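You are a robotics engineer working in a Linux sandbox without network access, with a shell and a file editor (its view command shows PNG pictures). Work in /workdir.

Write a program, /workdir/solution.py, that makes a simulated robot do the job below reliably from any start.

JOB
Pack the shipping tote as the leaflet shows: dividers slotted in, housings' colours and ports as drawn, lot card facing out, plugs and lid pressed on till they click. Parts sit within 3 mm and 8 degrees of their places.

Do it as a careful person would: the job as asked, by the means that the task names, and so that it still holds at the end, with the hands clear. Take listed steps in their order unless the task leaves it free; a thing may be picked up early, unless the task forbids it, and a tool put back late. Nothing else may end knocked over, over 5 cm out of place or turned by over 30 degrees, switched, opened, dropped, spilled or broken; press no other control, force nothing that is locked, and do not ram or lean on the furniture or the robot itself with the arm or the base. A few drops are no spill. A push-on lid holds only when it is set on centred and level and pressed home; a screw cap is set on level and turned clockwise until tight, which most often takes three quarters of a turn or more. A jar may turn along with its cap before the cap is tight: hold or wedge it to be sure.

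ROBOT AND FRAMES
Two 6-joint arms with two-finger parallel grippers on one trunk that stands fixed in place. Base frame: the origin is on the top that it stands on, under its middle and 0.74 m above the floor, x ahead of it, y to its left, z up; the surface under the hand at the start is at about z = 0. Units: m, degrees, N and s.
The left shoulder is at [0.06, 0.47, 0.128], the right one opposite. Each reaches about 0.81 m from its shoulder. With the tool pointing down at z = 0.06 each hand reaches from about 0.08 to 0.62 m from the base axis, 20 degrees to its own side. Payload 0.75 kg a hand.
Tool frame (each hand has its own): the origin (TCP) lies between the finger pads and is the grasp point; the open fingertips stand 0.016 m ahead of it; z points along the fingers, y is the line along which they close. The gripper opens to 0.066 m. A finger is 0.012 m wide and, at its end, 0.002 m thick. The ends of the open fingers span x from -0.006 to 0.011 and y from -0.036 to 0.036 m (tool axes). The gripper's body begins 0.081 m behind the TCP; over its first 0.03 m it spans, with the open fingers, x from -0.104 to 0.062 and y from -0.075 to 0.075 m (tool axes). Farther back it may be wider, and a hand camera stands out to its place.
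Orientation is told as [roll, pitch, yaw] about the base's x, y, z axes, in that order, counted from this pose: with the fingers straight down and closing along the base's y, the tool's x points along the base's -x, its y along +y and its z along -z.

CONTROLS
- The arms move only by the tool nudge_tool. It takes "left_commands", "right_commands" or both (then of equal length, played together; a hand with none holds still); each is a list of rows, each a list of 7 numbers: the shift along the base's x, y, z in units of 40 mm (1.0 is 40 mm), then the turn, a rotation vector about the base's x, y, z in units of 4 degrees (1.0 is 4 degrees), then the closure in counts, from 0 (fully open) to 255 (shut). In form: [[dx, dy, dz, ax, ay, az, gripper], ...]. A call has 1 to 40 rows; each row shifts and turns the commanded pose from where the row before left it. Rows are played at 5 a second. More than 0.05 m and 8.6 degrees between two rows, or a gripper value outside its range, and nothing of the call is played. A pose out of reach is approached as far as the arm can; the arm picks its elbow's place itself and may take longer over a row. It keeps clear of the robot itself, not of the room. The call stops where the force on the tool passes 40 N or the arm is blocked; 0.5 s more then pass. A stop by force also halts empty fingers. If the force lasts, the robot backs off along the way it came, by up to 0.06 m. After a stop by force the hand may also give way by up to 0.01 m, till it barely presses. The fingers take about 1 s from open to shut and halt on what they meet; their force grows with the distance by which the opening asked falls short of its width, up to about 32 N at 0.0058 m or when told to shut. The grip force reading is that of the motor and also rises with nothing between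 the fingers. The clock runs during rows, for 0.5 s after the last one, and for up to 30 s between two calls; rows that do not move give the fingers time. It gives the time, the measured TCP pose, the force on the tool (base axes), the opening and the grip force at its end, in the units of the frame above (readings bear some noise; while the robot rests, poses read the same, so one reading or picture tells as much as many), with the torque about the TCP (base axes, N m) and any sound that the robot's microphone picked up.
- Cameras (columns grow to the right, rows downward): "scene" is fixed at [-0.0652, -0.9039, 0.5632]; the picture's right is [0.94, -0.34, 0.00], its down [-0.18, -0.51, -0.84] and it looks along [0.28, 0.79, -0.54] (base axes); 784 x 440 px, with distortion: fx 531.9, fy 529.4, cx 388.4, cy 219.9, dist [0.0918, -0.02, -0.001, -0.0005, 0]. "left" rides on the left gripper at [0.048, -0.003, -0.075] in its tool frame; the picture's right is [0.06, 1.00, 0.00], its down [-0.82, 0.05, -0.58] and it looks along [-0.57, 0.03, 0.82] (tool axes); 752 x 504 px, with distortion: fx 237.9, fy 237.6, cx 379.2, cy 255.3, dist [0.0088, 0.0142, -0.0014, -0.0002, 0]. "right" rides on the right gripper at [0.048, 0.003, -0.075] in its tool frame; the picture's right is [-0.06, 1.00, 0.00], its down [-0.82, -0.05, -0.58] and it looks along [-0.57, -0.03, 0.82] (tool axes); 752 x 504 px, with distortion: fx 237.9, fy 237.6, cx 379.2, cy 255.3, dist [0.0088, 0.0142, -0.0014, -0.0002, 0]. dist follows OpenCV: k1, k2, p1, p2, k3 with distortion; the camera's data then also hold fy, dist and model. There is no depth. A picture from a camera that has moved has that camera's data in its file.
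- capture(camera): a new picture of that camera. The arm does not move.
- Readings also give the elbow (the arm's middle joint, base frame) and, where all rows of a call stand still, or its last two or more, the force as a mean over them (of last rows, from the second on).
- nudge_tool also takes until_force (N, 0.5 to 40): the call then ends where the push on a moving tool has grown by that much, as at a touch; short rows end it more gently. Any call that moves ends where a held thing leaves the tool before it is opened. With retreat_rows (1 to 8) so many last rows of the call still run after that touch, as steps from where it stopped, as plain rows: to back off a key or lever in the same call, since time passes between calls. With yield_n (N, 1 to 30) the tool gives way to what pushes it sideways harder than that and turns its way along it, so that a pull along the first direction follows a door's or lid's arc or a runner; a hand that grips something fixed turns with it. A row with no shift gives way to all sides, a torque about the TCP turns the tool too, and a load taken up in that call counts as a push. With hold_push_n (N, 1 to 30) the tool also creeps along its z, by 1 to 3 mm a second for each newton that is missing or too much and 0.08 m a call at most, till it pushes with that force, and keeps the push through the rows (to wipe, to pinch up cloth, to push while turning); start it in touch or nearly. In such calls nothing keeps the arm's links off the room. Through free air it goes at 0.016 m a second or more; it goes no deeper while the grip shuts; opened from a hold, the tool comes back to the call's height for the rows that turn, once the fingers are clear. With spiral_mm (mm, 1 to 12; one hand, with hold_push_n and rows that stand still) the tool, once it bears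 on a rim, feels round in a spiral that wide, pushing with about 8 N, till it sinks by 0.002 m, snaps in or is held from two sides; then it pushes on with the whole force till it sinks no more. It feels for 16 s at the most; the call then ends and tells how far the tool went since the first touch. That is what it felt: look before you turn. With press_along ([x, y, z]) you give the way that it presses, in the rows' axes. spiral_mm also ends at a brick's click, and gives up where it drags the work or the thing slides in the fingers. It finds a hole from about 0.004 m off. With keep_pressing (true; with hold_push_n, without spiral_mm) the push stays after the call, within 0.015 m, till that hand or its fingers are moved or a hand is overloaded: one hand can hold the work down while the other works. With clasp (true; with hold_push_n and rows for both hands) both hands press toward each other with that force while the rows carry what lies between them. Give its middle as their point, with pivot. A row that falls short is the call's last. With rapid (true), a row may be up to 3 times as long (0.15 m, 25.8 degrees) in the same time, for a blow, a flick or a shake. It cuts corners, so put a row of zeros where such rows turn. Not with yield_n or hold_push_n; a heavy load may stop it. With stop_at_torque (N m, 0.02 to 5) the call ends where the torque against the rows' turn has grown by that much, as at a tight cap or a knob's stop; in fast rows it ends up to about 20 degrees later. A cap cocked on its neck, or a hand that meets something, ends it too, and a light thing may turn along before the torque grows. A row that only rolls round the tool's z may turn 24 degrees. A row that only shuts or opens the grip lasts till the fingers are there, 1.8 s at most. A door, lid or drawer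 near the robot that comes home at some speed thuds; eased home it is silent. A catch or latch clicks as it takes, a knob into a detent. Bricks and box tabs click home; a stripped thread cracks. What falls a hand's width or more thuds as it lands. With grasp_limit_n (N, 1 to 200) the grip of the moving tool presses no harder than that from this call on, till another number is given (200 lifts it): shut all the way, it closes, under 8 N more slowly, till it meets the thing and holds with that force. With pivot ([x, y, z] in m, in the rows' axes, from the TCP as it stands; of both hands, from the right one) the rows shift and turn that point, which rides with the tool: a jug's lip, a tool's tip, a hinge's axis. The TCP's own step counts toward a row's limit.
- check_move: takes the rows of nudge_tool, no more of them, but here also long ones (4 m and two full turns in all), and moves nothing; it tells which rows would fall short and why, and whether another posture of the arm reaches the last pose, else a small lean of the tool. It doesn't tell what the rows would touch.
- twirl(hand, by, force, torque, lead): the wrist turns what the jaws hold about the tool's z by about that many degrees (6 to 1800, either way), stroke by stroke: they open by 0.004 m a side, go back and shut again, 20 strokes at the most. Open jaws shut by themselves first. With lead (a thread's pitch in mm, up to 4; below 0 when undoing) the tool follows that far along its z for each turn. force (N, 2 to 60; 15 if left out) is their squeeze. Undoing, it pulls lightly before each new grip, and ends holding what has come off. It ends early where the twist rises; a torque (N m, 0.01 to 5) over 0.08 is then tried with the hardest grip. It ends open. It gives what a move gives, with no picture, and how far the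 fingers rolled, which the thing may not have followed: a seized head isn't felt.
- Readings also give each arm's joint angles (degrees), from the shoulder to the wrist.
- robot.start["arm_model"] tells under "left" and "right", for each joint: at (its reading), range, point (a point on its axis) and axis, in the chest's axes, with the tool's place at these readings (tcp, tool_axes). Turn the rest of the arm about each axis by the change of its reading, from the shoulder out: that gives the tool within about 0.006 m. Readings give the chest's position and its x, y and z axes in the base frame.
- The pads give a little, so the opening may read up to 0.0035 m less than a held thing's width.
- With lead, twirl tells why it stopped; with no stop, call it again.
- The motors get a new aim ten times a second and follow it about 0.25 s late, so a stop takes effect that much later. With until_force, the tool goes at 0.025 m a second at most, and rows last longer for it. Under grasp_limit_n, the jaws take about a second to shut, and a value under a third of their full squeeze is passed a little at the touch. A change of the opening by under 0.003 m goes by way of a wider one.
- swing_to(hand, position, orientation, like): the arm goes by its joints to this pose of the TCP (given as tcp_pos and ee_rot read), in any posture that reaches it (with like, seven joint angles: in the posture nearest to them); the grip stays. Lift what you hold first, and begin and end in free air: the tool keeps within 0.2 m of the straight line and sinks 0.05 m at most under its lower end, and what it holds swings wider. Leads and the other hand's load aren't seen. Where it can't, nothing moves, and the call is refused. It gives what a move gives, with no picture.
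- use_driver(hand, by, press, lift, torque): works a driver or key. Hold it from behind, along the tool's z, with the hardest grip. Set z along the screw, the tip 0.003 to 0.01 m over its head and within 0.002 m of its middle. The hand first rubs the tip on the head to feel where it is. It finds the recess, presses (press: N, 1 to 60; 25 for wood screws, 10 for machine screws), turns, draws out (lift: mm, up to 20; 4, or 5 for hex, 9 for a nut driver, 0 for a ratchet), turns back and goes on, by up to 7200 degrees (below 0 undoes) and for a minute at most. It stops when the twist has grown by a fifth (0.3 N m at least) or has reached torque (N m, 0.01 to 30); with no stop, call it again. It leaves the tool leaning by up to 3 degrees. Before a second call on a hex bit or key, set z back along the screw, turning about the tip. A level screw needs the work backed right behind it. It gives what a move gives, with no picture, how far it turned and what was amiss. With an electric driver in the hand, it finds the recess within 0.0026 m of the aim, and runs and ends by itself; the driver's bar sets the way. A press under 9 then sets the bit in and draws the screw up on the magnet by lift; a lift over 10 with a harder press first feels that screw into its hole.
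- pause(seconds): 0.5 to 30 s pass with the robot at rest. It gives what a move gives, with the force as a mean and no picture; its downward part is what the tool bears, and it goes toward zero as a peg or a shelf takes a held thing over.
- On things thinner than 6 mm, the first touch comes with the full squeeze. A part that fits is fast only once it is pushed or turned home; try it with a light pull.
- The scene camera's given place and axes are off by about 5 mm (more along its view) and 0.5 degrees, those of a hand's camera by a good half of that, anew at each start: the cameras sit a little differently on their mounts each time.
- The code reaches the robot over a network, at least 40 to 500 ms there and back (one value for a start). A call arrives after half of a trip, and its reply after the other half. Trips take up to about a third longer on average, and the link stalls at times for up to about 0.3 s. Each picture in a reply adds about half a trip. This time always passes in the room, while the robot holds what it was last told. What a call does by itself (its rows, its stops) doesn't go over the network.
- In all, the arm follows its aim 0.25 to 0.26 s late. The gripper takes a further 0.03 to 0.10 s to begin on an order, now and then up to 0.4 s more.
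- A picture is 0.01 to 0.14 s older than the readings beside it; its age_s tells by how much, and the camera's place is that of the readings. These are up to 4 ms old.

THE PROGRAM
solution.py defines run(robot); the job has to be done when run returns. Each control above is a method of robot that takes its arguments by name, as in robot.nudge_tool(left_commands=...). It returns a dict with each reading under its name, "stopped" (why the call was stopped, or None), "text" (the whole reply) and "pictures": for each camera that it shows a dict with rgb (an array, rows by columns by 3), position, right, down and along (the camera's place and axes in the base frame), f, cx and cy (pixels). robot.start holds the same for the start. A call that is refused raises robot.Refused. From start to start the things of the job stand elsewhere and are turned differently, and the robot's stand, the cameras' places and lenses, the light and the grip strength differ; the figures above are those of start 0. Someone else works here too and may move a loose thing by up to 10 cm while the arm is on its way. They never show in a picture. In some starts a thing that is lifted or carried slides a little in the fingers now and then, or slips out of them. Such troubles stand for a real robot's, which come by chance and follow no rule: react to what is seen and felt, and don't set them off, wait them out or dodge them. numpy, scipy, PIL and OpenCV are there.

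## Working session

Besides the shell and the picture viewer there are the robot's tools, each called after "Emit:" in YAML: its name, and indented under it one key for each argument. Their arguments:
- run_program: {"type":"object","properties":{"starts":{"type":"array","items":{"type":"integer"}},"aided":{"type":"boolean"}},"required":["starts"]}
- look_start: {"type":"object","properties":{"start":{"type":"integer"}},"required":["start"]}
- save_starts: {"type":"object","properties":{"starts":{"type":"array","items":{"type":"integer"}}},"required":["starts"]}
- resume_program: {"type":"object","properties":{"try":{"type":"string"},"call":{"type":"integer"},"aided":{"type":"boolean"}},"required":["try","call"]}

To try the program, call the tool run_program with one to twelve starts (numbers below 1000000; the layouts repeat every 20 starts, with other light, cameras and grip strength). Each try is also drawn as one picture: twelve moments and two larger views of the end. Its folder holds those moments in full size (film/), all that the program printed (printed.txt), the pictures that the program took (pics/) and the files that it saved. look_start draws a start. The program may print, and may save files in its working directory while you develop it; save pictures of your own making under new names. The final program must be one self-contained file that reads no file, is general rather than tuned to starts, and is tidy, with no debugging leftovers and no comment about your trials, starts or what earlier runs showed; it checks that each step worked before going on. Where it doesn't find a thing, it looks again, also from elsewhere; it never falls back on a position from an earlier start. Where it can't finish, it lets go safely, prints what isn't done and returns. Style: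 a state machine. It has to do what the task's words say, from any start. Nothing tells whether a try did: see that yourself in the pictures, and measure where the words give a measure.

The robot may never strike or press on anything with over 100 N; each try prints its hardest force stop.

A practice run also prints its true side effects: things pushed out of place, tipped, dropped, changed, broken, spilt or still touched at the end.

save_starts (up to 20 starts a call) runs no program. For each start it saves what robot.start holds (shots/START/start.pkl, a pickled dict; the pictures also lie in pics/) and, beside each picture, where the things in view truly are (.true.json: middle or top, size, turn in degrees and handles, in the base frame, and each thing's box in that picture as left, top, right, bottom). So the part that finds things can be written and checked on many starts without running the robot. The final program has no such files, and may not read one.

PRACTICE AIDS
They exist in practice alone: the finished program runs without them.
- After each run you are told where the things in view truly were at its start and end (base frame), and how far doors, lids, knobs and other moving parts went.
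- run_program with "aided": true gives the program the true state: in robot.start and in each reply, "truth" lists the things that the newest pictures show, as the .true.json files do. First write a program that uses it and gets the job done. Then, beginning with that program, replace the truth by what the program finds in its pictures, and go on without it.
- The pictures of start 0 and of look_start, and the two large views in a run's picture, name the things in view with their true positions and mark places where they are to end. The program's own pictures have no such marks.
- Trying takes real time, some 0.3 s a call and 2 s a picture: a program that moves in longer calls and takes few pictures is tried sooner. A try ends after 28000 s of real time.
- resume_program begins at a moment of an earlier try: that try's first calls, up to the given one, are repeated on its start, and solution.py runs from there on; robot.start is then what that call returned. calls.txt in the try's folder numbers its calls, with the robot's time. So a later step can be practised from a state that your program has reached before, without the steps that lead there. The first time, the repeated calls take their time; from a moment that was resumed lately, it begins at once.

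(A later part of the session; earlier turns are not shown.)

```bash
cd /workdir && sed -n 1,55p src/30_vision.py; cat src/40_calibration.py src/60_recognition.py
```

```text
# -------------------------------------------------------------------- vision

OPPONENT = np.float32([[0.3, 0.59, 0.11], [0.7, -0.7, 0], [0.35, 0.35, -0.7]]).T


@dataclass
class Fit:
    """A shape found in a picture, with the share and number of edge points that agree.

    Weakest is that share among the points that place it along its worst axis.
    """
    pose: np.ndarray
    covariance: np.ndarray
    share: float = 0.0
    count: int = 0
    weakest: float = 0.0

    def good(self, share=0.55, count=12):
        return self.share >= share and self.count >= count and self.weakest >= 0.7 * share


def rectangle(points):
    """The pose, length and width of the smallest rectangle on the table under points."""
    (x, y), sides, angle = cv2.minAreaRect(np.float32(points[:, :2] / MM))
    yaw = (angle + 90 * (sides[1] > sides[0])) * DEG
    return standing(x * MM, y * MM, yaw), max(sides) * MM, min(sides) * MM


class View:
    """A picture of a hand camera, with its colours classed and the camera's pose."""
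    SHAPE_DOUBT = 0.5 * MM

    def __init__(self, picture, pose, table_colour=None):
        self.focal = np.array([picture["f"], picture.get("fy", picture["f"])])
        self.centre = np.array([picture["cx"], picture["cy"]])
        self.distortion = np.array(picture.get("dist", np.zeros(5)), float)
        self.pose = pose
        rgb = np.asarray(picture["rgb"], np.float32)
        self.size = np.array(rgb.shape[1::-1])
        self.free = np.ones(rgb.shape[:2], np.uint8)
        self.blue = rgb[..., 2]
        self.image = cv2.GaussianBlur(rgb, (0, 0), 0.6) @ OPPONENT
        self.table_colour = (125, 143, 117) if table_colour is None else table_colour
        self.classes = self._classify(cv2.GaussianBlur(rgb, (0, 0), 0.9) + 4)

    def _classify(self, rgb):
        """Colour classes as bits, with the table's green as the white balance."""
        red, blue = np.log(rgb[..., 0] / rgb[..., 1]), np.log(rgb[..., 2] / rgb[..., 1])
        table = (abs(red + 0.15) < 0.1) & (abs(blue + 0.22) < 0.11) & (rgb[..., 1] > 70)
        if table.mean() > 0.03:
            self.table_colour = np.median(rgb[table][::7], axis=0)
        red -= np.log(self.table_colour[0] / self.table_colour[1]) + 0.15
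        blue -= np.log(self.table_colour[2] / self.table_colour[1]) + 0.22
        light = rgb.max(axis=2) / self.table_colour[1]
        lit = light > 0.22
# --------------------------------------------------------------- calibration

class Calibration:
    """A Kalman filter over both arms' errors and the tote's pose.

    An arm's errors are its joints' offsets and sag, the place and lean of its foot, the
    seat of its hand, and a rest for each joint that changes as the arm moves.
    """
    DOUBT = np.r_[np.array([1.5, 0.7, 0.7, 3.5, 2.5, 2.5, 0.6, 0.6]) * DEG,
                  np.array([3.5, 3.5, 1.5]) * MM, np.array([0.25, 0.25, 0.01]) * DEG,
                  np.full(3, 0.7 * MM), np.full(3, 0.25 * DEG),
                  np.array([0.05, 0.06, 0.08, 0.15, 0.15, 0.12]) * DEG]
    SIZE = len(DOUBT)

    def __init__(self, shoulders):
        self.shoulders = shoulders
        self.slots = {name: slice(6 + k * self.SIZE, 6 + (k + 1) * self.SIZE)
                      for k, name in enumerate(shoulders)}
        self.errors = np.zeros(6 + 2 * self.SIZE)
        self.covariance = np.diag(np.r_[np.zeros(6), self.DOUBT, self.DOUBT] ** 2)
        self.postures = {}
        self.tote = None

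    def _parts(self, name, q, errors=None):
        """The true pose of an arm's foot, its joints' offsets and the seat of its hand."""
        e = self.errors[self.slots[name]] if errors is None else errors
        upper, fore = np.sin(q[1] + ELBOW_OFFSET), np.sin(q[1] + q[2])
        sag = [0, e[6] * (0.6 * upper + 0.4 * fore - 0.7), e[7] * (fore - 1), 0, 0, 0]
        foot, seat = motion([e[8:14], e[14:20]])
        return shift(*self.shoulders[name]) @ foot, e[:6] + sag + e[20:], seat

    def tool(self, name, q, errors=None):
        """Where the tool truly is at these joint readings."""
        foot, offsets, seat = self._parts(name, q, errors)
        return foot @ forward((0, 0, 0), q + offsets) @ seat

    def posture(self, name, pose):
        """What the joints read when the tool truly is at this pose."""
        foot, offsets, seat = self._parts(name, backward(self.shoulders[name], pose))
        return backward(np.zeros(3), inverse(foot) @ pose @ inverse(seat)) - offsets

    def _slopes(self, name, q, pose):
        """How a thing at this pose seems to move, in its own axes, with each error."""
        errors, tool = self.errors[self.slots[name]], self.tool(name, q)
        rates = [as_step(inverse(tool) @ self.tool(name, q, errors + 1e-6 * one)) / 1e-6
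                 for one in np.eye(self.SIZE)]
        slopes = np.zeros((6, len(self.errors)))
        slopes[:, self.slots[name]] = -adjoint(inverse(pose) @ tool) @ np.transpose(rates)
        return slopes

    def doubt(self, name, q, pose):
        """The covariance that the arm's errors add to a thing seen at this pose."""
        slopes = self._slopes(name, q, pose)
        return slopes @ self.covariance @ slopes.T

    def arm_moved(self, name, q):
        """Forgets the changing rest of the errors, the more the farther the arm went."""
        way = length((q - self.postures.get(name, q)) * (1, 1, 1, 1, 1, 0.3))
        kept = np.exp(-way / (40 * DEG) - 0.01)
        rest = np.arange(self.slots[name].stop - 6, self.slots[name].stop)
        self.errors[rest] *= kept
        self.covariance[rest] *= kept
        self.covariance[:, rest] *= kept
        self.covariance[rest, rest] += (1 - kept ** 2) * self.DOUBT[-6:] ** 2
        self.postures[name] = q

    def tote_touched(self):
        self.covariance[:6, :6] += spread((3, 3, 0), (0, 0, 1.5))

    def tote_doubt(self, name, q):
        """How the tote's pose as seen by a hand hangs on the errors, and its covariance."""
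        slopes = self._slopes(name, q, self.tote)
        slopes[:, :6] = np.eye(6)
        return slopes, slopes @ self.covariance @ slopes.T + spread(0.03, 0.02)

    def learn(self, slopes, moved, doubt, fit):
        self.covariance[:6, :6] += moved
        gain = self.covariance @ slopes.T @ np.linalg.inv(doubt)
        self.errors += gain @ as_step(inverse(self.tote) @ fit.pose)
        self.covariance -= gain @ (doubt - fit.covariance) @ gain.T
        self.covariance = (self.covariance + self.covariance.T) / 2
        self.tote = self.tote @ motion(self.errors[:6])
        self.errors[:6] = 0



# --------------------------------------------------------------- recognition

WOOD_HEIGHT, SLOT_FLOOR, PLUG_STEM = 0.015, 0.005, 0.006

# A mark is not there below the first of these contrasts, and surely there above the second.
FAINT, PLAIN = 0.08, 0.13


def on_table(pose, mm, degrees, height=1.5, lean=0.3):
    """The covariance, in a thing's own axes, for a thing that may slide on the table."""
    into = adjoint(frame(pose[:3, :3].T))
    return into @ spread((mm, mm, height), (lean, lean, degrees)) @ into.T


def in_workspace(point):
    return -0.06 < point[0] < 0.72 and abs(point[1]) < 0.68


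def match(view, thing, covariance, screens=(), search=True):
    """Fits a thing near its supposed pose, first by its outline if that is asked for."""
    shape = thing.shape
    start = view.search(shape.body, shape.colour, thing.pose, covariance) if search else None
    screens = [(None, solid) for solid in shape.solids] + list(screens)
    return view.fit(shape.edges, thing.pose, covariance, screens, start, reach=8)


def best_match(view, thing, covariance, screens):
    """The fit from the supposed pose or, if that is poor, a better one by the outline."""
    fit = match(view, thing, covariance, screens, search=False)
    if fit.good(0.85):
        return fit
    return max(fit, match(view, thing, covariance, screens), key=lambda f: f.share + f.weakest)


def resting_match(view, thing, covariance, screens):
    """The best fit of a thing at rest; a plate in a slot may lean either way."""
    fits = [best_match(view, thing, covariance, screens)]
    if thing.on_edge and not fits[0].good(0.9):
        for lean in np.array([0, -8, 8]) * DEG - thing.pose[2, 1]:
            for pivot in (thing.pose[:3, 3], thing.middle):
                pose = turned_about(thing.pose, pivot, lean * thing.pose[:3, 0])
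                fits.append(match(view, Thing(thing.shape, pose), covariance, screens, False))
    return max(fits, key=lambda fit: (fit.good(), fit.share + fit.weakest + 0.1 * (fit is fits[0])))


def contrast(view, thing):
    """How plainly a thing shows its mark; None if that cannot be told from here."""
    shape = thing.shape
    if shape.mark is None or shape.twins > 1 and abs(thing.pose[2, 2]) > 0.9:
        return None
    contrasts = [view.contrast(shape.mark, pose) for pose in shape.alike(thing.pose)]
    return max((c for c in contrasts if c is not None), default=None)


def faced(views, thing):
    """A box turned so that its mark is where the pictures show it, and nowhere else."""
    if thing.shape.mark is None:
        return thing
    middle = thing.shape.body.middle
    options = [Thing(thing.shape, thing.pose @ shift(*middle) @ turn @ shift(*-middle))
               for turn in (np.eye(4), turn_x(np.pi), turn_z(np.pi), turn_y(np.pi))]
    options = options[:4 // thing.shape.twins]
    seen = [[c for view in views if (c := contrast(view, option)) is not None]
            for option in options]
    scores = [sum(c - 0.1 for c in some) + option.upright * 1e-3
              for some, option in zip(seen, options)]
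    best, plainest = options[np.argmax(scores)], max(chain(*seen), default=0.1)
    unclear = not best.upright if best.shape.twins > 1 else plainest > FAINT
    best.unsure = unclear and plainest < PLAIN
    return best


def guesses(view, pixels, shape, wood):
    """The ways in which a thing of this shape could lie under a patch."""
    for turn in shape.rests:
        lying = Thing(shape, shape.resting(np.eye(4), turn))
        place, _, _ = view.footprint(pixels, lying.middle[2] + 2 * MM)
        if lying.upright and any(block.distance(apply(inverse(pose), place[:3, 3])) <= 0
                                 for pose, block in wood):
            foot = (SLOT_FLOOR if shape.colour & WHITE
                    else WOOD_HEIGHT - PLUG_STEM * (shape is PLUG))
            place = raised(view.footprint(pixels, lying.middle[2] + foot + 2 * MM)[0], foot)
        if shape is PLUG:
            headings = [0] if abs(turn[2, 2]) > 0.9 else [0, np.pi]
        else:
            headings = [0, np.pi / 2] if shape.colour & (PURPLE | ORANGE) else [0]
        for yaw in headings:
            yield lying.within(place @ turn_z(yaw))


def recognise(view, pixels, shapes, wood):
    """The thing that best explains a patch, if any does."""
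    rough = [(view.overlap(pixels, guess.corners), guess)
             for shape in shapes for guess in guesses(view, pixels, shape, wood)]
    least = max(0.3, 0.7 * max(overlap for overlap, _ in rough))
    best, best_score = None, 1.1
    for guess in (guess for overlap, guess in rough if overlap > least):
        size = guess.shape.body.half[0] / MM
        fit = match(view, guess, on_table(guess.pose, 2 + size / 25, min(200 / size, 8)), wood)
        thing = faced([view], Thing(guess.shape, fit.pose))
        score = view.overlap(pixels, thing.corners) + 0.7 * fit.share + 0.08 * thing.upright
        score += 0.3 * (contrast(view, thing) or 0)
        if score > best_score:
            best, best_score = thing, score
    if best is not None and not best.upright and length(best.middle - view.eye) > 0.29:
        best.unsure = True
    return best


def whole(view, pixels):
    """Whether a patch lies clear of the picture's border and of what covers it."""
    outline = cv2.convexHull(pixels.astype(np.int32))
    return bool(view.shows(outline + np.array(list(product((-2, 2), repeat=2))), 1).all())


def parts_in(view, shapes, wood):
    """Each patch of these shapes' colours: the shapes, its place and the thing, if it is one."""
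    plates = [shape for shape in shapes if shape.colour & WHITE]
    groups = [([s], s.colour) for s in shapes if s not in plates] + [(plates, WHITE | GREEN)]
    for group, colour in groups:
        for pixels in view.blobs(colour, 25, closed=3) if group else ():
            middle = view.locate(pixels.mean(0), 0.015)[0]
            if in_workspace(middle):
                plain = length(middle - view.eye) < 0.5 and (LID in group or whole(view, pixels))
                yield group, middle, recognise(view, pixels, group, wood) if plain else None


class Silhouette:
    """A patch that a thing has to cover, and not to stick out of where it is in sight."""

    def __init__(self, view, pixels, colour, solids):
        self.view = view
        stretch = np.linalg.cholesky(np.linalg.inv(np.cov(pixels.T) + np.eye(2)))
        self.ways = np.vstack([unit(compass(16)[:, :2] @ stretch.T), compass(12)[:, :2]]).T
        bleed = 1.4 if colour == RED else 0.5
        self.extent = (pixels @ self.ways).max(0) - bleed
        self.beyond = cv2.distanceTransform(view.free & (view.classes & colour == 0),
                                            cv2.DIST_L2, 5)
        grid = np.moveaxis(np.mgrid[:view.size[1]:3, :view.size[0]:3][::-1], 0, -1)
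        rays = view.rays(grid).reshape(*grid.shape[:2], 3)
        self.free = np.ones(grid.shape[:2])
        for into, solid in solids:
            enter, leave = solid.crossing(apply(into, view.eye), rays @ into[:3, :3].T, 0)
            self.free = np.where((0 < enter) & (enter < leave), np.minimum(self.free, enter),
                                 self.free)

    def misses(self, points):
        """By how many pixels each set of points falls short of the patch, or sticks out."""
        pixels = self.view.project(points)
        index = np.moveaxis(pixels, -1, 0)[::-1]
        shown = length(points - self.view.eye) < map_coordinates(self.free, index / 3, order=0) + 0.003
        return np.hstack([np.maximum(self.extent - (pixels @ self.ways).max(1), 0),
                          0.7 * shown * map_coordinates(self.beyond, index, order=1)])


def descended(misses, poses, scale, rounds):
    """Poses moved so that their misses are least, the best first, and what they miss by."""
    def softened(some):
        miss = misses(some.reshape(-1, 4, 4)).reshape(*some.shape[:2], -1)
        return miss / (1 + abs(miss) / 3) ** 0.5

    for _ in range(rounds):
        miss = softened(poses[:, None] @ motion(np.eye(7, 6) * scale))
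        slopes = miss[:, :6] - miss[:, 6:]
        steps = [-np.linalg.solve(slopes @ slopes.transpose(0, 2, 1) + damping * np.eye(6),
                                  slopes @ miss[:, 6, :, None])[..., 0] * stride
                 for damping, stride in ((1e-3, 2), (1e-3, 1), (0.1, 1), (3, 1), (1, 0))]
        tried = np.stack([poses @ motion(step * scale) for step in steps], axis=1)
        costs = (softened(tried) ** 2).mean(-1)
        poses = tried[np.arange(len(poses)), costs.argmin(1)]
    return poses[np.argsort(costs.min(1))], np.sqrt(costs.min())


def posed(shape, sightings, solids):
    """The thing, lying anyhow, that makes these patches in these views; None if none does."""
    ways = [(view.eye, view.rays(pixels.mean(0))[0]) for view, pixels in sightings]
    across = [(eye, np.eye(3) - np.outer(way, way)) for eye, way in ways]
    middle = np.linalg.solve(sum(a for _, a in across) + np.diag(UP),
                             sum(a @ eye for eye, a in across) + 0.02 * UP)
    outlines = [Silhouette(*sighting, shape.colour, nearby(solids, middle, 0.2))
                for sighting in sightings]
    near = nearby(solids, middle, length(shape.body.half) + 0.02)
    skins = [solid.corners if isinstance(solid, Drum) else solid.skeleton(0.02)
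             for solid in shape.solids]
    cores = [solid for solid in shape.solids for _ in range(8)]
    skin = np.vstack(skins + [solid.middle for solid in cores]) - shape.body.middle
    needed = np.r_[[-0.7 * MM] * sum(map(len, skins)), [solid.half.min() for solid in cores]]
    levels = [0] + [apply(inverse(into), solid.corners)[:, 2].max() for into, solid in near]

    def misses(poses):
        """It is to match the patches, keep out of other things, and rather lie level on one."""
        points = skin @ poses[:, :3, :3].transpose(0, 2, 1) + poses[:, None, :3, 3]
        room = np.min([points[..., 2]] + [solid.distance(apply(into, points))
                                          for into, solid in near], axis=0)
        afloat = abs(points[..., 2].min(1)[:, None] - levels).min(1, keepdims=True)
        askew = poses[:, 2, :3] * np.roll(poses[:, 2, :3], 1, axis=1)
        return np.hstack([outline.misses(points) for outline in outlines]
                         + [np.maximum(needed - room, 0) / MM, 3 * afloat / MM, 20 * askew])

    levers = np.sqrt(shape.body.half @ shape.body.half - shape.body.half ** 2)
    scale = 0.4 * MM / np.r_[1, 1, 1, levers]
    turns = Rotation.random(60, np.random.default_rng(0)).as_rotvec()
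    poses, _ = descended(misses, shift(*middle) @ motion(np.c_[0 * turns, turns]), scale, 12)
    poses, miss = descended(misses, poses[:15], scale, 20)
    thing = Thing(shape, poses[0] @ shift(*-shape.body.middle))
    confirmed = any(match(view, thing, spread(1.5, 3), search=False).good(0.8, 25)
                    for view, _ in sightings)
    rests = thing.corners[:, 2].min() < 0.07
    return thing if rests and miss < (1.5 if confirmed else 0.9) else None


def wood_in(view):
    """The wooden rack and board, as far as a picture shows them."""
    patches = list(view.blobs(WOOD, 60, opened=5))
    if not patches:
        return
    cell, corner = 0.004, np.array([-0.2, -0.8])
    cells = (view.locate(np.vstack(patches)[::2], WOOD_HEIGHT * 0.8)[:, :2] - corner) / cell
    ground = np.zeros((400, 400), np.uint8)
    ground[tuple(np.clip(np.rint(cells), 0, 399).astype(int).T)] = 1
    ground = cv2.morphologyEx(ground, cv2.MORPH_CLOSE, np.ones((9, 9), np.uint8))
    count, labels = cv2.connectedComponents(ground)
    for label in range(1, count):
        pose, long, wide = rectangle(np.argwhere(labels == label) * cell + corner)
        if 0.04 < wide and long < 0.2 and in_workspace(pose[:3, 3]):
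            x, y = long / 2 / MM, wide / 2 / MM
            yield Thing(obstacle("wood", Block((-x, x), (-y, y), (0, WOOD_HEIGHT / MM))), pose)


def wood_has_moved(before, after):
    """Whether much of the wood in a picture is where an earlier one showed bare table."""
    return any(before.share(after.locate(pixels[::9], WOOD_HEIGHT), TABLE) > 0.25
               for pixels in after.blobs(WOOD, 5000, opened=5, closed=15))


def totes_in(view):
    """The places of grey patches that are about as large as the tote."""
    for pixels in view.blobs(NEUTRAL, 2500, opened=13, closed=3):
        pose, long, wide = view.footprint(pixels, 0.04)
        if 0.14 < long < 0.36 and 0.09 < wide < 0.26 and in_workspace(pose[:3, 3]):
            yield from (pose, pose @ turn_z(np.pi / 2))


def holder_side(view, pose):
    """The tote's pose, turned so that its card holder is on the yellow; None if unclear."""
    top = patch((-33, 33), (-85, -71), (20, 20))
    poses = [pose, pose @ turn_z(np.pi)]
    shares = [view.share(apply(turned, top), YELLOW) for turned in poses]
    return poses[np.argmax(shares)] if max(shares) > 0.15 + min(shares) else None


def leaflet_in(view, guess, doubt):
    covariance = doubt + on_table(guess, 70, 5, 3, 0.5)
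    start = view.search(LEAFLET.body, WHITE, guess, covariance, rim=0.02, rounds=9)
    fit = view.fit(LEAFLET.edges, guess, covariance, start=start)
    return Thing(LEAFLET, fit.pose) if fit.good(0.6, 60) else None
```

```bash
cd /workdir && cat src/70_scene.py src/80_planner.py
```

```text
# --------------------------------------------------------------------- scene

def robot_solids():
    """The arms' feet and the camera pole between them."""
    solids = [(np.eye(4), Drum(52, (0, 100))), (np.eye(4), Block((-200, 15), (-25, 25), (0, 500)))]
    for x, y, _ in SHOULDERS.values():
        solids += [(shift(x, y), Drum(105, (0, 20))), (shift(x, y), Drum(72, (0, 165)))]
    return solids


def nearby(solids, point, radius):
    return [(inverse(pose), solid) for pose, solid in solids
            if solid.distance(apply(inverse(pose), point)) < radius]


def clearance(points, near):
    return min((solid.distance(apply(into, points)).min() for into, solid in near), default=1.0)


class Scene:
    """What is known of the table: loose parts, fixtures, the tote and what is in it."""

    def __init__(self, robot):
        self.robot = robot
        self.calibration = Calibration(SHOULDERS)
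        self.arms = [Arm(robot, name, self.calibration) for name in SHOULDERS]
        self.table_colours = {}
        self.loose, self.wood, self.leads = [], [], []
        self.filled, self.lost_at = {}, {}
        self.leaflet = None

    @property
    def tote(self):
        return self.calibration.tote

    @property
    def packed(self):
        return list(self.filled.values())

    def in_tote(self, thing, margin=0.02):
        return Thing(TOTE, self.tote).distance(thing.middle) < margin

    def other(self, arm):
        return self.arms[arm is self.arms[0]]

    def wood_solids(self):
        return [solid for thing in self.wood for solid in thing.solids]

    def tote_solids(self, but=None):
        if self.tote is None:
            return []
        things = [Thing(TOTE, np.eye(4))] + [thing for thing in self.packed if thing is not but]
        return [solid for thing in things for solid in thing.within(self.tote).solids]

    def obstacles(self, but=None):
        things = self.wood + self.loose
        if self.tote is not None:
            things += [Thing(guide, self.tote) for guide in GUIDES]
        if self.leaflet:
            things += [self.leaflet, Thing(WALL, shift(self.leaflet.pose[0, 3]))]
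        return ROBOT_SOLIDS + self.tote_solids(but) + [
            solid for thing in things if thing is not but for solid in thing.solids]

    def capture(self, arm):
        picture = self.robot.capture(camera=arm.name)["pictures"][arm.name]
        self.calibration.arm_moved(arm.name, arm.q)
        view = View(picture, arm.tool @ arm.mount, self.table_colours.get(arm.name))
        self.table_colours[arm.name] = view.table_colour
        return view

    def calibrate_camera(self, arm):
        """Finds where a camera sits on its hand from how the open fingers look."""
        view = self.capture(arm)
        view.pose = np.eye(4)
        into = adjoint(arm.given_mount)
        fit = view.fit(finger_edges(arm.opening), inverse(arm.given_mount),
                       into @ spread(2.5, 0.2) @ into.T, reach=25)
        if fit.good(0.8):
            arm.mount = inverse(fit.pose)
        return fit.good(0.8)

    def look(self, arm):
        view = self.capture(arm)
        for hull in finger_hulls(arm.opening + 4 * MM * bool(arm.held)):
            view.cover(apply(arm.tool, hull))
        return view

    def screens(self, arm, loads=True):
        """What the hands put between an arm's camera and the table."""
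        held = [hand.held.within(hand.tool) for hand in self.arms if hand.held and loads]
        return self.other(arm).solids + [solid for thing in held for solid in thing.solids]

    def track_tote(self, arm, view, mm=0.1, degrees=0.05, least=0.7):
        """Fits the tote, which may have moved so much, and learns from it if it fits."""
        slopes, doubt = self.calibration.tote_doubt(arm.name, arm.q)
        moved = spread((mm, mm, 0), (0, 0, degrees))
        doubt = doubt + moved
        screens = [(None, solid) for solid in TOTE.solids] + self.screens(arm)
        screens += [solid for thing in self.packed if thing.shape in (CARD, LID)
                    for solid in thing.within(self.tote).solids]
        starts, bare = [None], view.without(BLUE)
        if np.trace(doubt[:3, :3]) > (6 * MM) ** 2:
            filled = NEUTRAL | (PURPLE | ORANGE | RED | WOOD) * bool(self.packed)
            starts = [bare.search(TOTE.body, filled, self.tote, doubt, rim)
                      for rim in (0.008, 0.02)] + starts
        fit = max((bare.fit(TOTE.edges, self.tote, doubt, screens, start) for start in starts),
                  key=lambda fit: fit.share * min(fit.count, 100))
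        if not fit.good(least, 40):
            return False
        self.calibration.learn(slopes, moved, doubt, fit)
        view.pose = arm.tool @ arm.mount
        return True

    def follow_tote(self, arm, view):
        """Tracks the tote, allowing for ever larger moves, and lastly for faint edges."""
        allowances = ((0.1, 0.05, 0.75), (6, 3, 0.8), (40, 12, 0.88), (0.1, 0.05, 0.58))
        return any(self.track_tote(arm, view, *allowance) for allowance in allowances)

    def find_tote(self, arm, view):
        """Seeks the tote anywhere in a picture."""
        for guess in totes_in(view):
            doubt = self.calibration.doubt(arm.name, arm.q, guess) + on_table(guess, 20, 12, 0, 0)
            fit = match(view, Thing(TOTE, guess), doubt, self.screens(arm))
            pose = holder_side(view, fit.pose) if fit.good(0.5, 60) else None
            if pose is not None:
                self.calibration.tote = standing(*pose[:2, 3], heading(pose))
                if self.track_tote(arm, view, 15, 4, 0.8):
                    return True
        return False

    def cover_fixtures(self, view):
        for pose, solid in ROBOT_SOLIDS + self.leaflet.solids:
            view.cover(apply(pose, solid.corners))

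    def notice(self, view, shapes=PARTS):
        """Takes in the loose parts that a picture shows, and forgets those that are gone."""
        self.cover_fixtures(view)
        view.cover(apply(self.tote, TOTE.body.corners), 1)
        for thing in list(self.loose):
            inside = (thing.corners + thing.middle) / 2
            if (view.shows(view.project(thing.corners)).all()
                    and view.share(inside, thing.shape.colour) == 0):
                self.forget(thing)
        for group, middle, thing in parts_in(view, shapes, self.wood_solids()):
            if thing is None:
                self.leads.append((group, middle))
            else:
                self.remember(thing)

    def notice_wood(self, view):
        self.cover_fixtures(view)
        for wood in wood_in(view):
            same = [old for old in self.wood if length(old.middle - wood.middle) < 0.09]
            best = max(same + [wood], key=lambda thing: np.prod(thing.shape.body.half))
            self.wood = [old for old in self.wood if old not in same] + [best]

    def unexplained(self, view, colour):
        """The same view, with the known things of a colour marked as hidden."""
        view = copy(view)
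        view.free = view.free.copy()
        self.cover_fixtures(view)
        for thing in self.loose + [thing.within(self.tote) for thing in self.packed]:
            if thing.shape.colour & colour:
                view.cover(thing.corners, 2)
        return view

    def remember(self, thing):
        same = [old for old in self.loose if length((old.middle - thing.middle)[:2]) < 0.012
                or old.shape is thing.shape and old.distance(thing.middle) < 5 * MM]
        if not (thing.unsure and any(old.shape is thing.shape for old in same)):
            self.loose = [old for old in self.loose if old not in same] + [thing]

    def forget(self, thing):
        self.loose = [old for old in self.loose if old is not thing]

    def lose(self, thing):
        """Forgets a thing, but for the spot where it last was."""
        self.forget(thing)
        self.lost_at[thing.shape] = thing.middle
        self.leads.append(([thing.shape], thing.middle))


ROBOT_SOLIDS = robot_solids()


# ------------------------------------------------------------------ planning

HOVER = 0.055
AWKWARD, DEAD_END = 8.0, 30.0

# An arm keeps these points of its hand at least so far from the axis of its own foot.
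HAND_CORE = np.array([(0, 40, -94), (0, -40, -94), (0, 0, -196), (0, 0, -20)]) * MM
FOOT_ZONE = 0.135


def viewpoint(subject, azimuth, elevation, distance):
    """The tool pose that puts a subject in the part of the picture above the fingers."""
    return (shift(*subject) @ turn_z(azimuth) @ turn_y(elevation - 90 * DEG) @ shift(z=distance)
            @ turn_y(11 * DEG) @ DOWNWARD @ shift(-0.048, 0, 0.075))


def bearing(arm, point):
    return np.arctan2(point[1] - arm.shoulder[1], point[0] - arm.shoulder[0])


@dataclass
class Leg:
    """One pick and place: the arm, the tool's pose on the part, and the part's two poses.

    It ends in the tote if it is final, in the other hand if it has a taker, else on the table.
    One that slides drags the part under the fingertips instead of lifting it.
    """
    arm: Arm
    shape: Shape
    grip: Grip
    grasp: np.ndarray
    cost: float
    source: np.ndarray
    target: np.ndarray = None
    final: bool = True
    taker: "Leg" = None
    slides: bool = False

    @property
    def in_place(self):
        """Whether the part is in its place already, and only wants pushing or straightening."""
        off = difference(self.source, self.target)
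        if self.shape is CARD:
            return self.final and length(off[:3] * (1, 1, 2)) < 7 * MM and length(off[3:]) < 20 * DEG
        return (self.final and self.shape in (PLUG, LID) and self.source[2, 2] > 0.98
                and length(off[:3] * (2, 2, 1)) < 7 * MM)


def grasps(shape, pace):
    """The ways to hold a shape, as a grip and the tool's pose in the shape's frame."""
    for grip, spin, tilt in product(shape.grips, (0, np.pi), np.arange(-180, 180, pace) * DEG):
        if not (spin and shape.twins > 1 and grip.frame[2, 2] > 0.9):
            yield grip, (grip.frame @ turn_z(spin) @ turn_y(tilt) @ DOWNWARD
                         @ shift(*grip.depth * UP - FINGERTIP))


def apart(one, other):
    """Whether two hands can hold a part in these ways at the same time."""
    between = inverse(one.grasp) @ other.grasp
    if not -0.51 < between[2, 2] < 0.51:
        return False
    for pose, a, b in ((between, one, other), (inverse(between), other, one)):
        body, fingers = apply(pose, HAND_POINTS), apply(pose, finger_points(b.grip.width + 0.016))
        solids = [(np.eye(4), solid) for solid in HAND_SOLIDS + finger_solids(a.grip.width)]
        if clearance(fingers, solids) < 5 * MM or clearance(body, solids) < 0.02:
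            return False
    return True


def room_for_fingers(pose, width, near):
    """How near the fingers come to anything; their very tips may touch."""
    return clearance(apply(raised(pose, 1.5 * MM), finger_points(width)), near)


def cheapest(legs):
    return min(filter(None, legs), key=lambda leg: leg.cost, default=None)


class Planner:
    """Chooses grasps and ways on which the hands keep clear, and takes the arms along them."""

    def __init__(self, scene):
        self.scene = scene

    @staticmethod
    def home(arm):
        return arm.posture(standing(0.3, arm.shoulder[1] * 0.92, 0, 0.2) @ DOWNWARD)

    def room(self, arm, postures, solids):
        """How near the hand and its load come to anything, at each of these postures."""
        points = [HAND_POINTS, finger_points(arm.asked_opening)[::3]]
        if arm.held:
            points.append(apply(arm.held.pose, arm.held.shape.body.skeleton()))
        tools = [self.scene.calibration.tool(arm.name, q) for q in postures]
        swept = np.array([apply(tool, np.vstack(points)) for tool in tools])
        room = swept[..., 2].min(1)
        for pose, solid in solids:
            room = np.minimum(room, solid.distance(apply(inverse(pose), swept)).min(1))
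        return room

    def _surroundings(self, arm):
        other = self.scene.other(arm)
        held = other.held.within(other.tool).solids if other.held else []
        return self.scene.obstacles() + [(other.tool, solid) for solid in HAND_SOLIDS] + held

    def route(self, arm, goal):
        """Postures by which an arm gets to another without a touch; None if there are none."""
        solids = self._surroundings(arm)
        drawn_in = [np.r_[q[0], self.home(arm)[1:5], q[5]] for q in (arm.q, goal)]
        high = [arm.nearest(raised(self.scene.calibration.tool(arm.name, q), 0.05), 10 * DEG)
                for q in (arm.q, goal)]
        ends = self.room(arm, [arm.q, goal], solids).min()
        best, best_room = None, min(ends - 2 * MM, 6 * MM)
        for via in ([], high, drawn_in[:1], drawn_in[1:], drawn_in, [high[0], *drawn_in, high[1]]):
            way = [arm.q, *via, goal]
            steps = [np.linspace(a, b, int(abs((b - a) * (3, 3, 2, 1, 1, 1)).max() / 0.15) + 2)
                     for a, b in zip(way, way[1:])]
            room = self.room(arm, np.vstack(steps), solids).min()
            if room > min(ends - 2 * MM, 0.02):
                return way[1:]
            if room > best_room:
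                best, best_room = way[1:], room
        return best

    def freer_roll(self, arm, angle):
        """The last joint's reading after a turn by this angle, to the side with more room."""
        postures = [arm.q + side * angle * np.eye(6)[5] for side in (1, -1)]
        near = nearby(self._surroundings(arm), arm.tool[:3, 3], 0.3)
        return max(postures, key=lambda q: (arm.allows(q), clearance(
            apply(self.scene.calibration.tool(arm.name, q), HAND_POINTS), near)))[5]

    def withdraw(self, arm):
        """Lifts a hand that is down among the things."""
        for _ in range(2):
            if self.room(arm, [arm.q], self.scene.obstacles())[0] < 8 * MM:
                arm.move(raised(arm.tool, HOVER), 0.08)

    def go(self, arm, goal):
        """Takes an arm to a posture by a free route; tells if there is one."""
        self.withdraw(arm)
        if arm.held is None:
            arm.asked_opening = WIDEST
        route = self.route(arm, goal)
        if route:
            arm.follow(route)
        return bool(route)

    def present(self, arm, eye):
        """Rolls a hand, no more than it takes, so that the mark on its load faces an eye."""
        def cost(q):
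            pose = self.scene.calibration.tool(arm.name, q) @ arm.held.pose
            facing = unit(apply(inverse(pose), eye)) @ arm.held.shape.mark.normal
            return 0.1 * abs(q[5] - arm.q[5]) - min(facing, 0.6)

        postures = [np.r_[arm.q[:5], roll] for roll in np.arange(-165, 166, 15) * DEG]
        return any(self.go(arm, q) for q in sorted(postures, key=cost)[:6])

    def park(self, arm):
        home = self.home(arm)
        if abs(arm.q - home)[:5].max() > 8 * DEG and not self.go(arm, home):
            raise Trouble(f"the {arm.name} hand has no way back")

    def travel(self, arm, pose, alone=True):
        """Takes a hand to a pose, with the other one out of the way; tells if it could."""
        goal, other = arm.posture(pose), self.scene.other(arm)
        if not arm.allows(goal):
            return False
        if alone and other.tool[1, 3] * np.sign(other.shoulder[1]) < 0.36:
            self.park(other)
        return self.go(arm, goal)

    def view_from(self, arm, poses, alone=True, room=0.02):
        """Takes a hand to the first of these poses that is free."""
        solids = self.scene.obstacles() if alone else self._surroundings(arm)
        return any(arm.allows(arm.posture(pose))
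                   and self.room(arm, [arm.posture(pose)], solids)[0] > room
                   and self.travel(arm, pose, alone) for pose in poses)

    def effort(self, arm, pose, width, near):
        """How awkward a tool pose and the way down to it are; infinite if impossible."""
        wrist = pose[:3, 3] - HAND * pose[:3, 2] - arm.shoulder
        if pose[2, 2] > -np.cos(62 * DEG) or length(wrist) > UPPER_ARM + FOREARM + 0.02:
            return np.inf
        body, fingers = apply(pose, HAND_POINTS), apply(pose, finger_points(width))
        if body[:, 2].min() < 6 * MM or fingers[:, 2].min() < -MM:
            return np.inf
        low, high = arm.posture(pose), arm.posture(raised(pose, HOVER + 0.01))
        if not (arm.allows(low) and arm.allows(high) and abs(low[5]) < 166 * DEG):
            return np.inf
        body_room = min(clearance(np.vstack([body, body + HOVER * UP]), near), body[:, 2].min())
        finger_room = room_for_fingers(pose, width, near)
        foot_room = length((apply(pose, HAND_CORE) - arm.shoulder)[:, :2]).min() - FOOT_ZONE
        if body_room < 6 * MM or finger_room < -0.4 * MM or foot_room < 0:
            return np.inf
        lean = np.arccos(np.clip(-pose[2, 2], -1, 1))
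        return ((lean / (25 * DEG)) ** 2 + (max(55 * DEG - high[2], 0) / (20 * DEG)) ** 2
                + 0.3 * (low[5] / np.pi) ** 2 + max(1 - body_room / 0.025, 0) * 3
                + max(1 - finger_room / 0.005, 0) * 2 + max(1 - finger_room / MM, 0) * 6
                + max(1 - foot_room / 0.025, 0) * 6 + 4 * arm.mishaps_near(low))

    def picks(self, part, pace=15, near=None):
        """Legs, as yet without a target, for all ways to take a part; the easiest first."""
        if near is None:
            near = nearby(self.scene.obstacles(but=part), part.middle, 0.22)
        poses = part.shape.alike(part.levelled)
        legs = [cheapest(Leg(arm, part.shape, grip, grasp,
                             grip.cost + self.effort(arm, pose @ grasp, grip.width, near), pose)
                         for pose in poses)
                for arm, (grip, grasp) in product(self.scene.arms, grasps(part.shape, pace))]
        return sorted((leg for leg in legs if leg.cost < np.inf), key=lambda leg: leg.cost)

    def onto(self, part, picks, target, bound=np.inf):
        """The easiest of these picks that can end at a pose; None if none is under the bound."""
        near, best = nearby(self.scene.obstacles(but=part), target[:3, 3], 0.22), None
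        for leg, pose in product(picks, part.shape.alike(target)):
            if leg.cost < bound:
                cost = leg.cost + self.effort(leg.arm, pose @ leg.grasp, leg.grip.width, near)
                if cost < bound:
                    best, bound = replace(leg, cost=cost, target=pose), cost
        return best

    def free_places(self, part):
        """Places on the table with room for a part, those that both arms reach best first."""
        grid = np.array(list(product(np.arange(0.05, 0.55, 0.01), np.arange(-0.5, 0.5, 0.01),
                                     [0.012])))
        room = np.min([solid.distance(apply(inverse(pose), grid))
                       for pose, solid in self.scene.obstacles(but=part)], axis=0)
        room -= length(part.shape.body.half[:2])
        stretch = np.max([length((grid - arm.shoulder)[:, :2]) for arm in self.scene.arms], 0)
        wanted = 0.035 if part.upright else 0.14
        cost = np.where(room > 0.016, stretch + 3 * np.maximum(wanted - room, 0), np.inf)
        while cost.min() < np.inf:
            best = grid[np.argmin(cost)]
            yield standing(*best[:2])
            cost[length(grid - best) < 0.05] = np.inf

    @staticmethod
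    def lays(shape, place, quarters):
        """A shape's poses on a place, so many quarter turns from upright."""
        turns = [motion(np.r_[0, 0, 0, shape.axle] * quarters * sense * np.pi / 2)
                 for sense in (1, -1)[:1 + (quarters == 1)]]
        yaws = np.arange(0, 359 / (1 if quarters else shape.twins), 30) * DEG
        return [shape.resting(place @ turn_z(yaw), turn) for turn in turns for yaw in yaws]

    def relay(self, part, picks, target):
        """A leg that stands a part on the table, where it is best picked for its place."""
        finishes, best = self.picks(Thing(part.shape, target)), None
        for place in islice(self.free_places(part), 8):
            for halfway in self.lays(part.shape, place, 0):
                bound = best.cost if best else np.inf
                first = self.onto(part, picks, halfway, bound)
                second = first and self.onto(part, finishes, halfway, bound - first.cost)
                if first:
                    cost = first.cost + (second.cost if second else DEAD_END)
                    best = cheapest([best, replace(first, cost=cost, final=False)])
        return best

    def roll(self, part, picks):
        """A leg that lays a fallen part a quarter nearer to upright, or where that can be done."""
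        quarters = max(round(np.arccos(np.clip(part.pose[2, 2], -1, 1)) / (np.pi / 2)), 1)
        for level, place in product(range(1, quarters + 1), islice(self.free_places(part), 6)):
            legs = [self.onto(part, picks, pose) for pose in self.lays(part.shape, place, level)]
            for leg in sorted(filter(None, legs), key=lambda leg: leg.cost):
                near = nearby(self.scene.obstacles(but=part), place[:3, 3], 0.22)
                later = self.picks(Thing(part.shape, leg.target), 5, near)
                if any(self.onto(part, later, pose)
                       for pose in self.lays(part.shape, place, level - 1)):
                    return replace(leg, final=False)
        return None

    def meeting(self, giver, taker):
        """The giver's leg to where both hands hold the part at ease; None if there is none."""
        a, b = giver.grasp, taker.grasp
        up = -unit(a[:3, 2] + b[:3, 2])
        left = unit(b[:3, 2] - a[:3, 2]) * np.sign(giver.arm.shoulder[1])
        held = frame([np.cross(left, up), left, up]) @ shift(*-(a[:3, 3] + b[:3, 3]) / 2)
        height = 0.075 - Thing(giver.shape, held).corners[:, 2].min()
        legs, tote = [], Thing(TOTE, self.scene.tote)
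        for x, y in product((0.17, 0.27), (-0.12, 0.0, 0.12)):
            near = nearby(self.scene.obstacles(), np.array([x, y, height]), 0.22)
            for yaw in (0, 25 * DEG, -25 * DEG):
                part = Thing(giver.shape, standing(x, y, yaw, height) @ held)
                if clearance(apply(part.pose, part.shape.body.skeleton()), near) > 0.015:
                    cost = sum(leg.cost + self.effort(leg.arm, part.pose @ leg.grasp, 0.03, near)
                               for leg in (giver, taker))
                    cost += 2 * (tote.distance((x, y, 0)) < 0.03)
                    legs.append(replace(giver, cost=cost, target=part.pose, final=False,
                                        taker=taker))
        return cheapest(leg for leg in legs if leg.cost < np.inf)

    def pass_on(self, part, picks, target):
        """A leg that gives a part to the other hand, to be packed or given back in a new grasp."""
        def variants(legs):
            return [replace(leg, grasp=turn @ leg.grasp)
                    for leg in legs for turn in part.shape.alike(np.eye(4))]

        def pairs(givers, takers):
            return ((a, b) for a, b in sorted(product(givers, takers),
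                                              key=lambda pair: pair[0].cost + pair[1].cost)
                    if a.arm is not b.arm and apart(a, b))

        def meetings(givers, takers):
            return filter(None, (self.meeting(*pair) for pair in islice(pairs(givers, takers), 40)))

        finishes = variants(self.picks(Thing(part.shape, target)))
        leg = cheapest(islice(meetings(picks, finishes), 8))
        if leg:
            return leg
        helpers = variants(Leg(arm, part.shape, grip, grasp, 100 * grip.width, part.pose)
                           for arm in self.scene.arms for grip, grasp in grasps(part.shape, 45))
        return next((leg for giver, helper in pairs(picks, helpers)
                     if any(meetings([helper], finishes))
                     and (leg := self.meeting(giver, helper))), None)

    def drag(self, part):
        """A leg that slides a part to where it can be taken; None if there is none."""
        shape, near = part.shape, nearby(self.scene.obstacles(but=part), part.middle, 0.28)
        along = part.pose[:3, np.argmax(shape.body.half)]
        top = shape.body.crossing(shape.body.middle, part.pose[2, :3], 0)[1]
        on_top = standing(*part.middle[:2], np.arctan2(along[0], -along[1]), part.middle[2] + top)
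        grip = Grip(inverse(part.pose) @ on_top, min(shape.body.half.max() - 0.008, 0.04), 0.0)
        presses = self.picks(Thing(replace(shape, grips=[grip], twins=1), part.pose), 15, near)
        skin = apply(part.pose, shape.body.skeleton(0.006)) + 2 * MM * UP
        for far, way in product((0.012, 0.025, 0.04, 0.06), compass(16)):
            step = far * (on_top[:3, :3] @ way)
            swept = np.vstack([skin + share * step for share in np.arange(1, 0, -2 * MM / far)])
            if clearance(swept, near) < min(clearance(skin, near), 0) - 0.5 * MM:
                continue
            moved, beyond = part.within(shift(*step)), shift(*1.25 * step) @ part.pose
            leg = next((leg for leg in presses
                        if self.effort(leg.arm, beyond @ leg.grasp, grip.width, near) < np.inf), None)
            if leg and any(pick.cost < AWKWARD for pick in self.picks(moved, 15, near)):
                return replace(leg, target=beyond, slides=True)
        return None

    def put_aside(self, part, hold):
        """A leg that lays a held part on the table, turned as it is."""
        places = islice(self.free_places(part), 20)
        turn = frame(hold.source[:3, :3])
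        legs = (self.onto(part, [hold], raised(part.shape.resting(place @ turn_z(yaw), turn), drop))
                for drop, place, yaw in product((0, 0.02), places, np.arange(4) * 90 * DEG))
        return next((replace(leg, final=False) for leg in legs if leg), None)

    def fish_out(self, part):
        """A leg that takes a part by whatever can be got at, and lays it aside."""
        shape = part.shape
        any_way = replace(shape, grips=[*shape.grips, *shape.nips],
                          twins=36 if shape is PLUG else shape.twins)
        legs = (self.put_aside(part, replace(leg, shape=shape))
                for leg in self.picks(Thing(any_way, part.pose), 5)[:8])
        return next(filter(None, legs), None)

    def plan(self, part, picks, target):
        """The next leg of a part's way to its place; None if there is none."""
        direct = self.onto(part, picks, target)
        if direct and direct.cost < AWKWARD or not picks:
            return direct
        if part.shape.axle is None:
            return direct or self.pass_on(part, picks, target)
        relay = self.relay(part, picks, target)
        if relay and not (direct and part.upright and direct.cost < relay.cost + 3):
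            return relay
        return direct or self.roll(part, picks)
```

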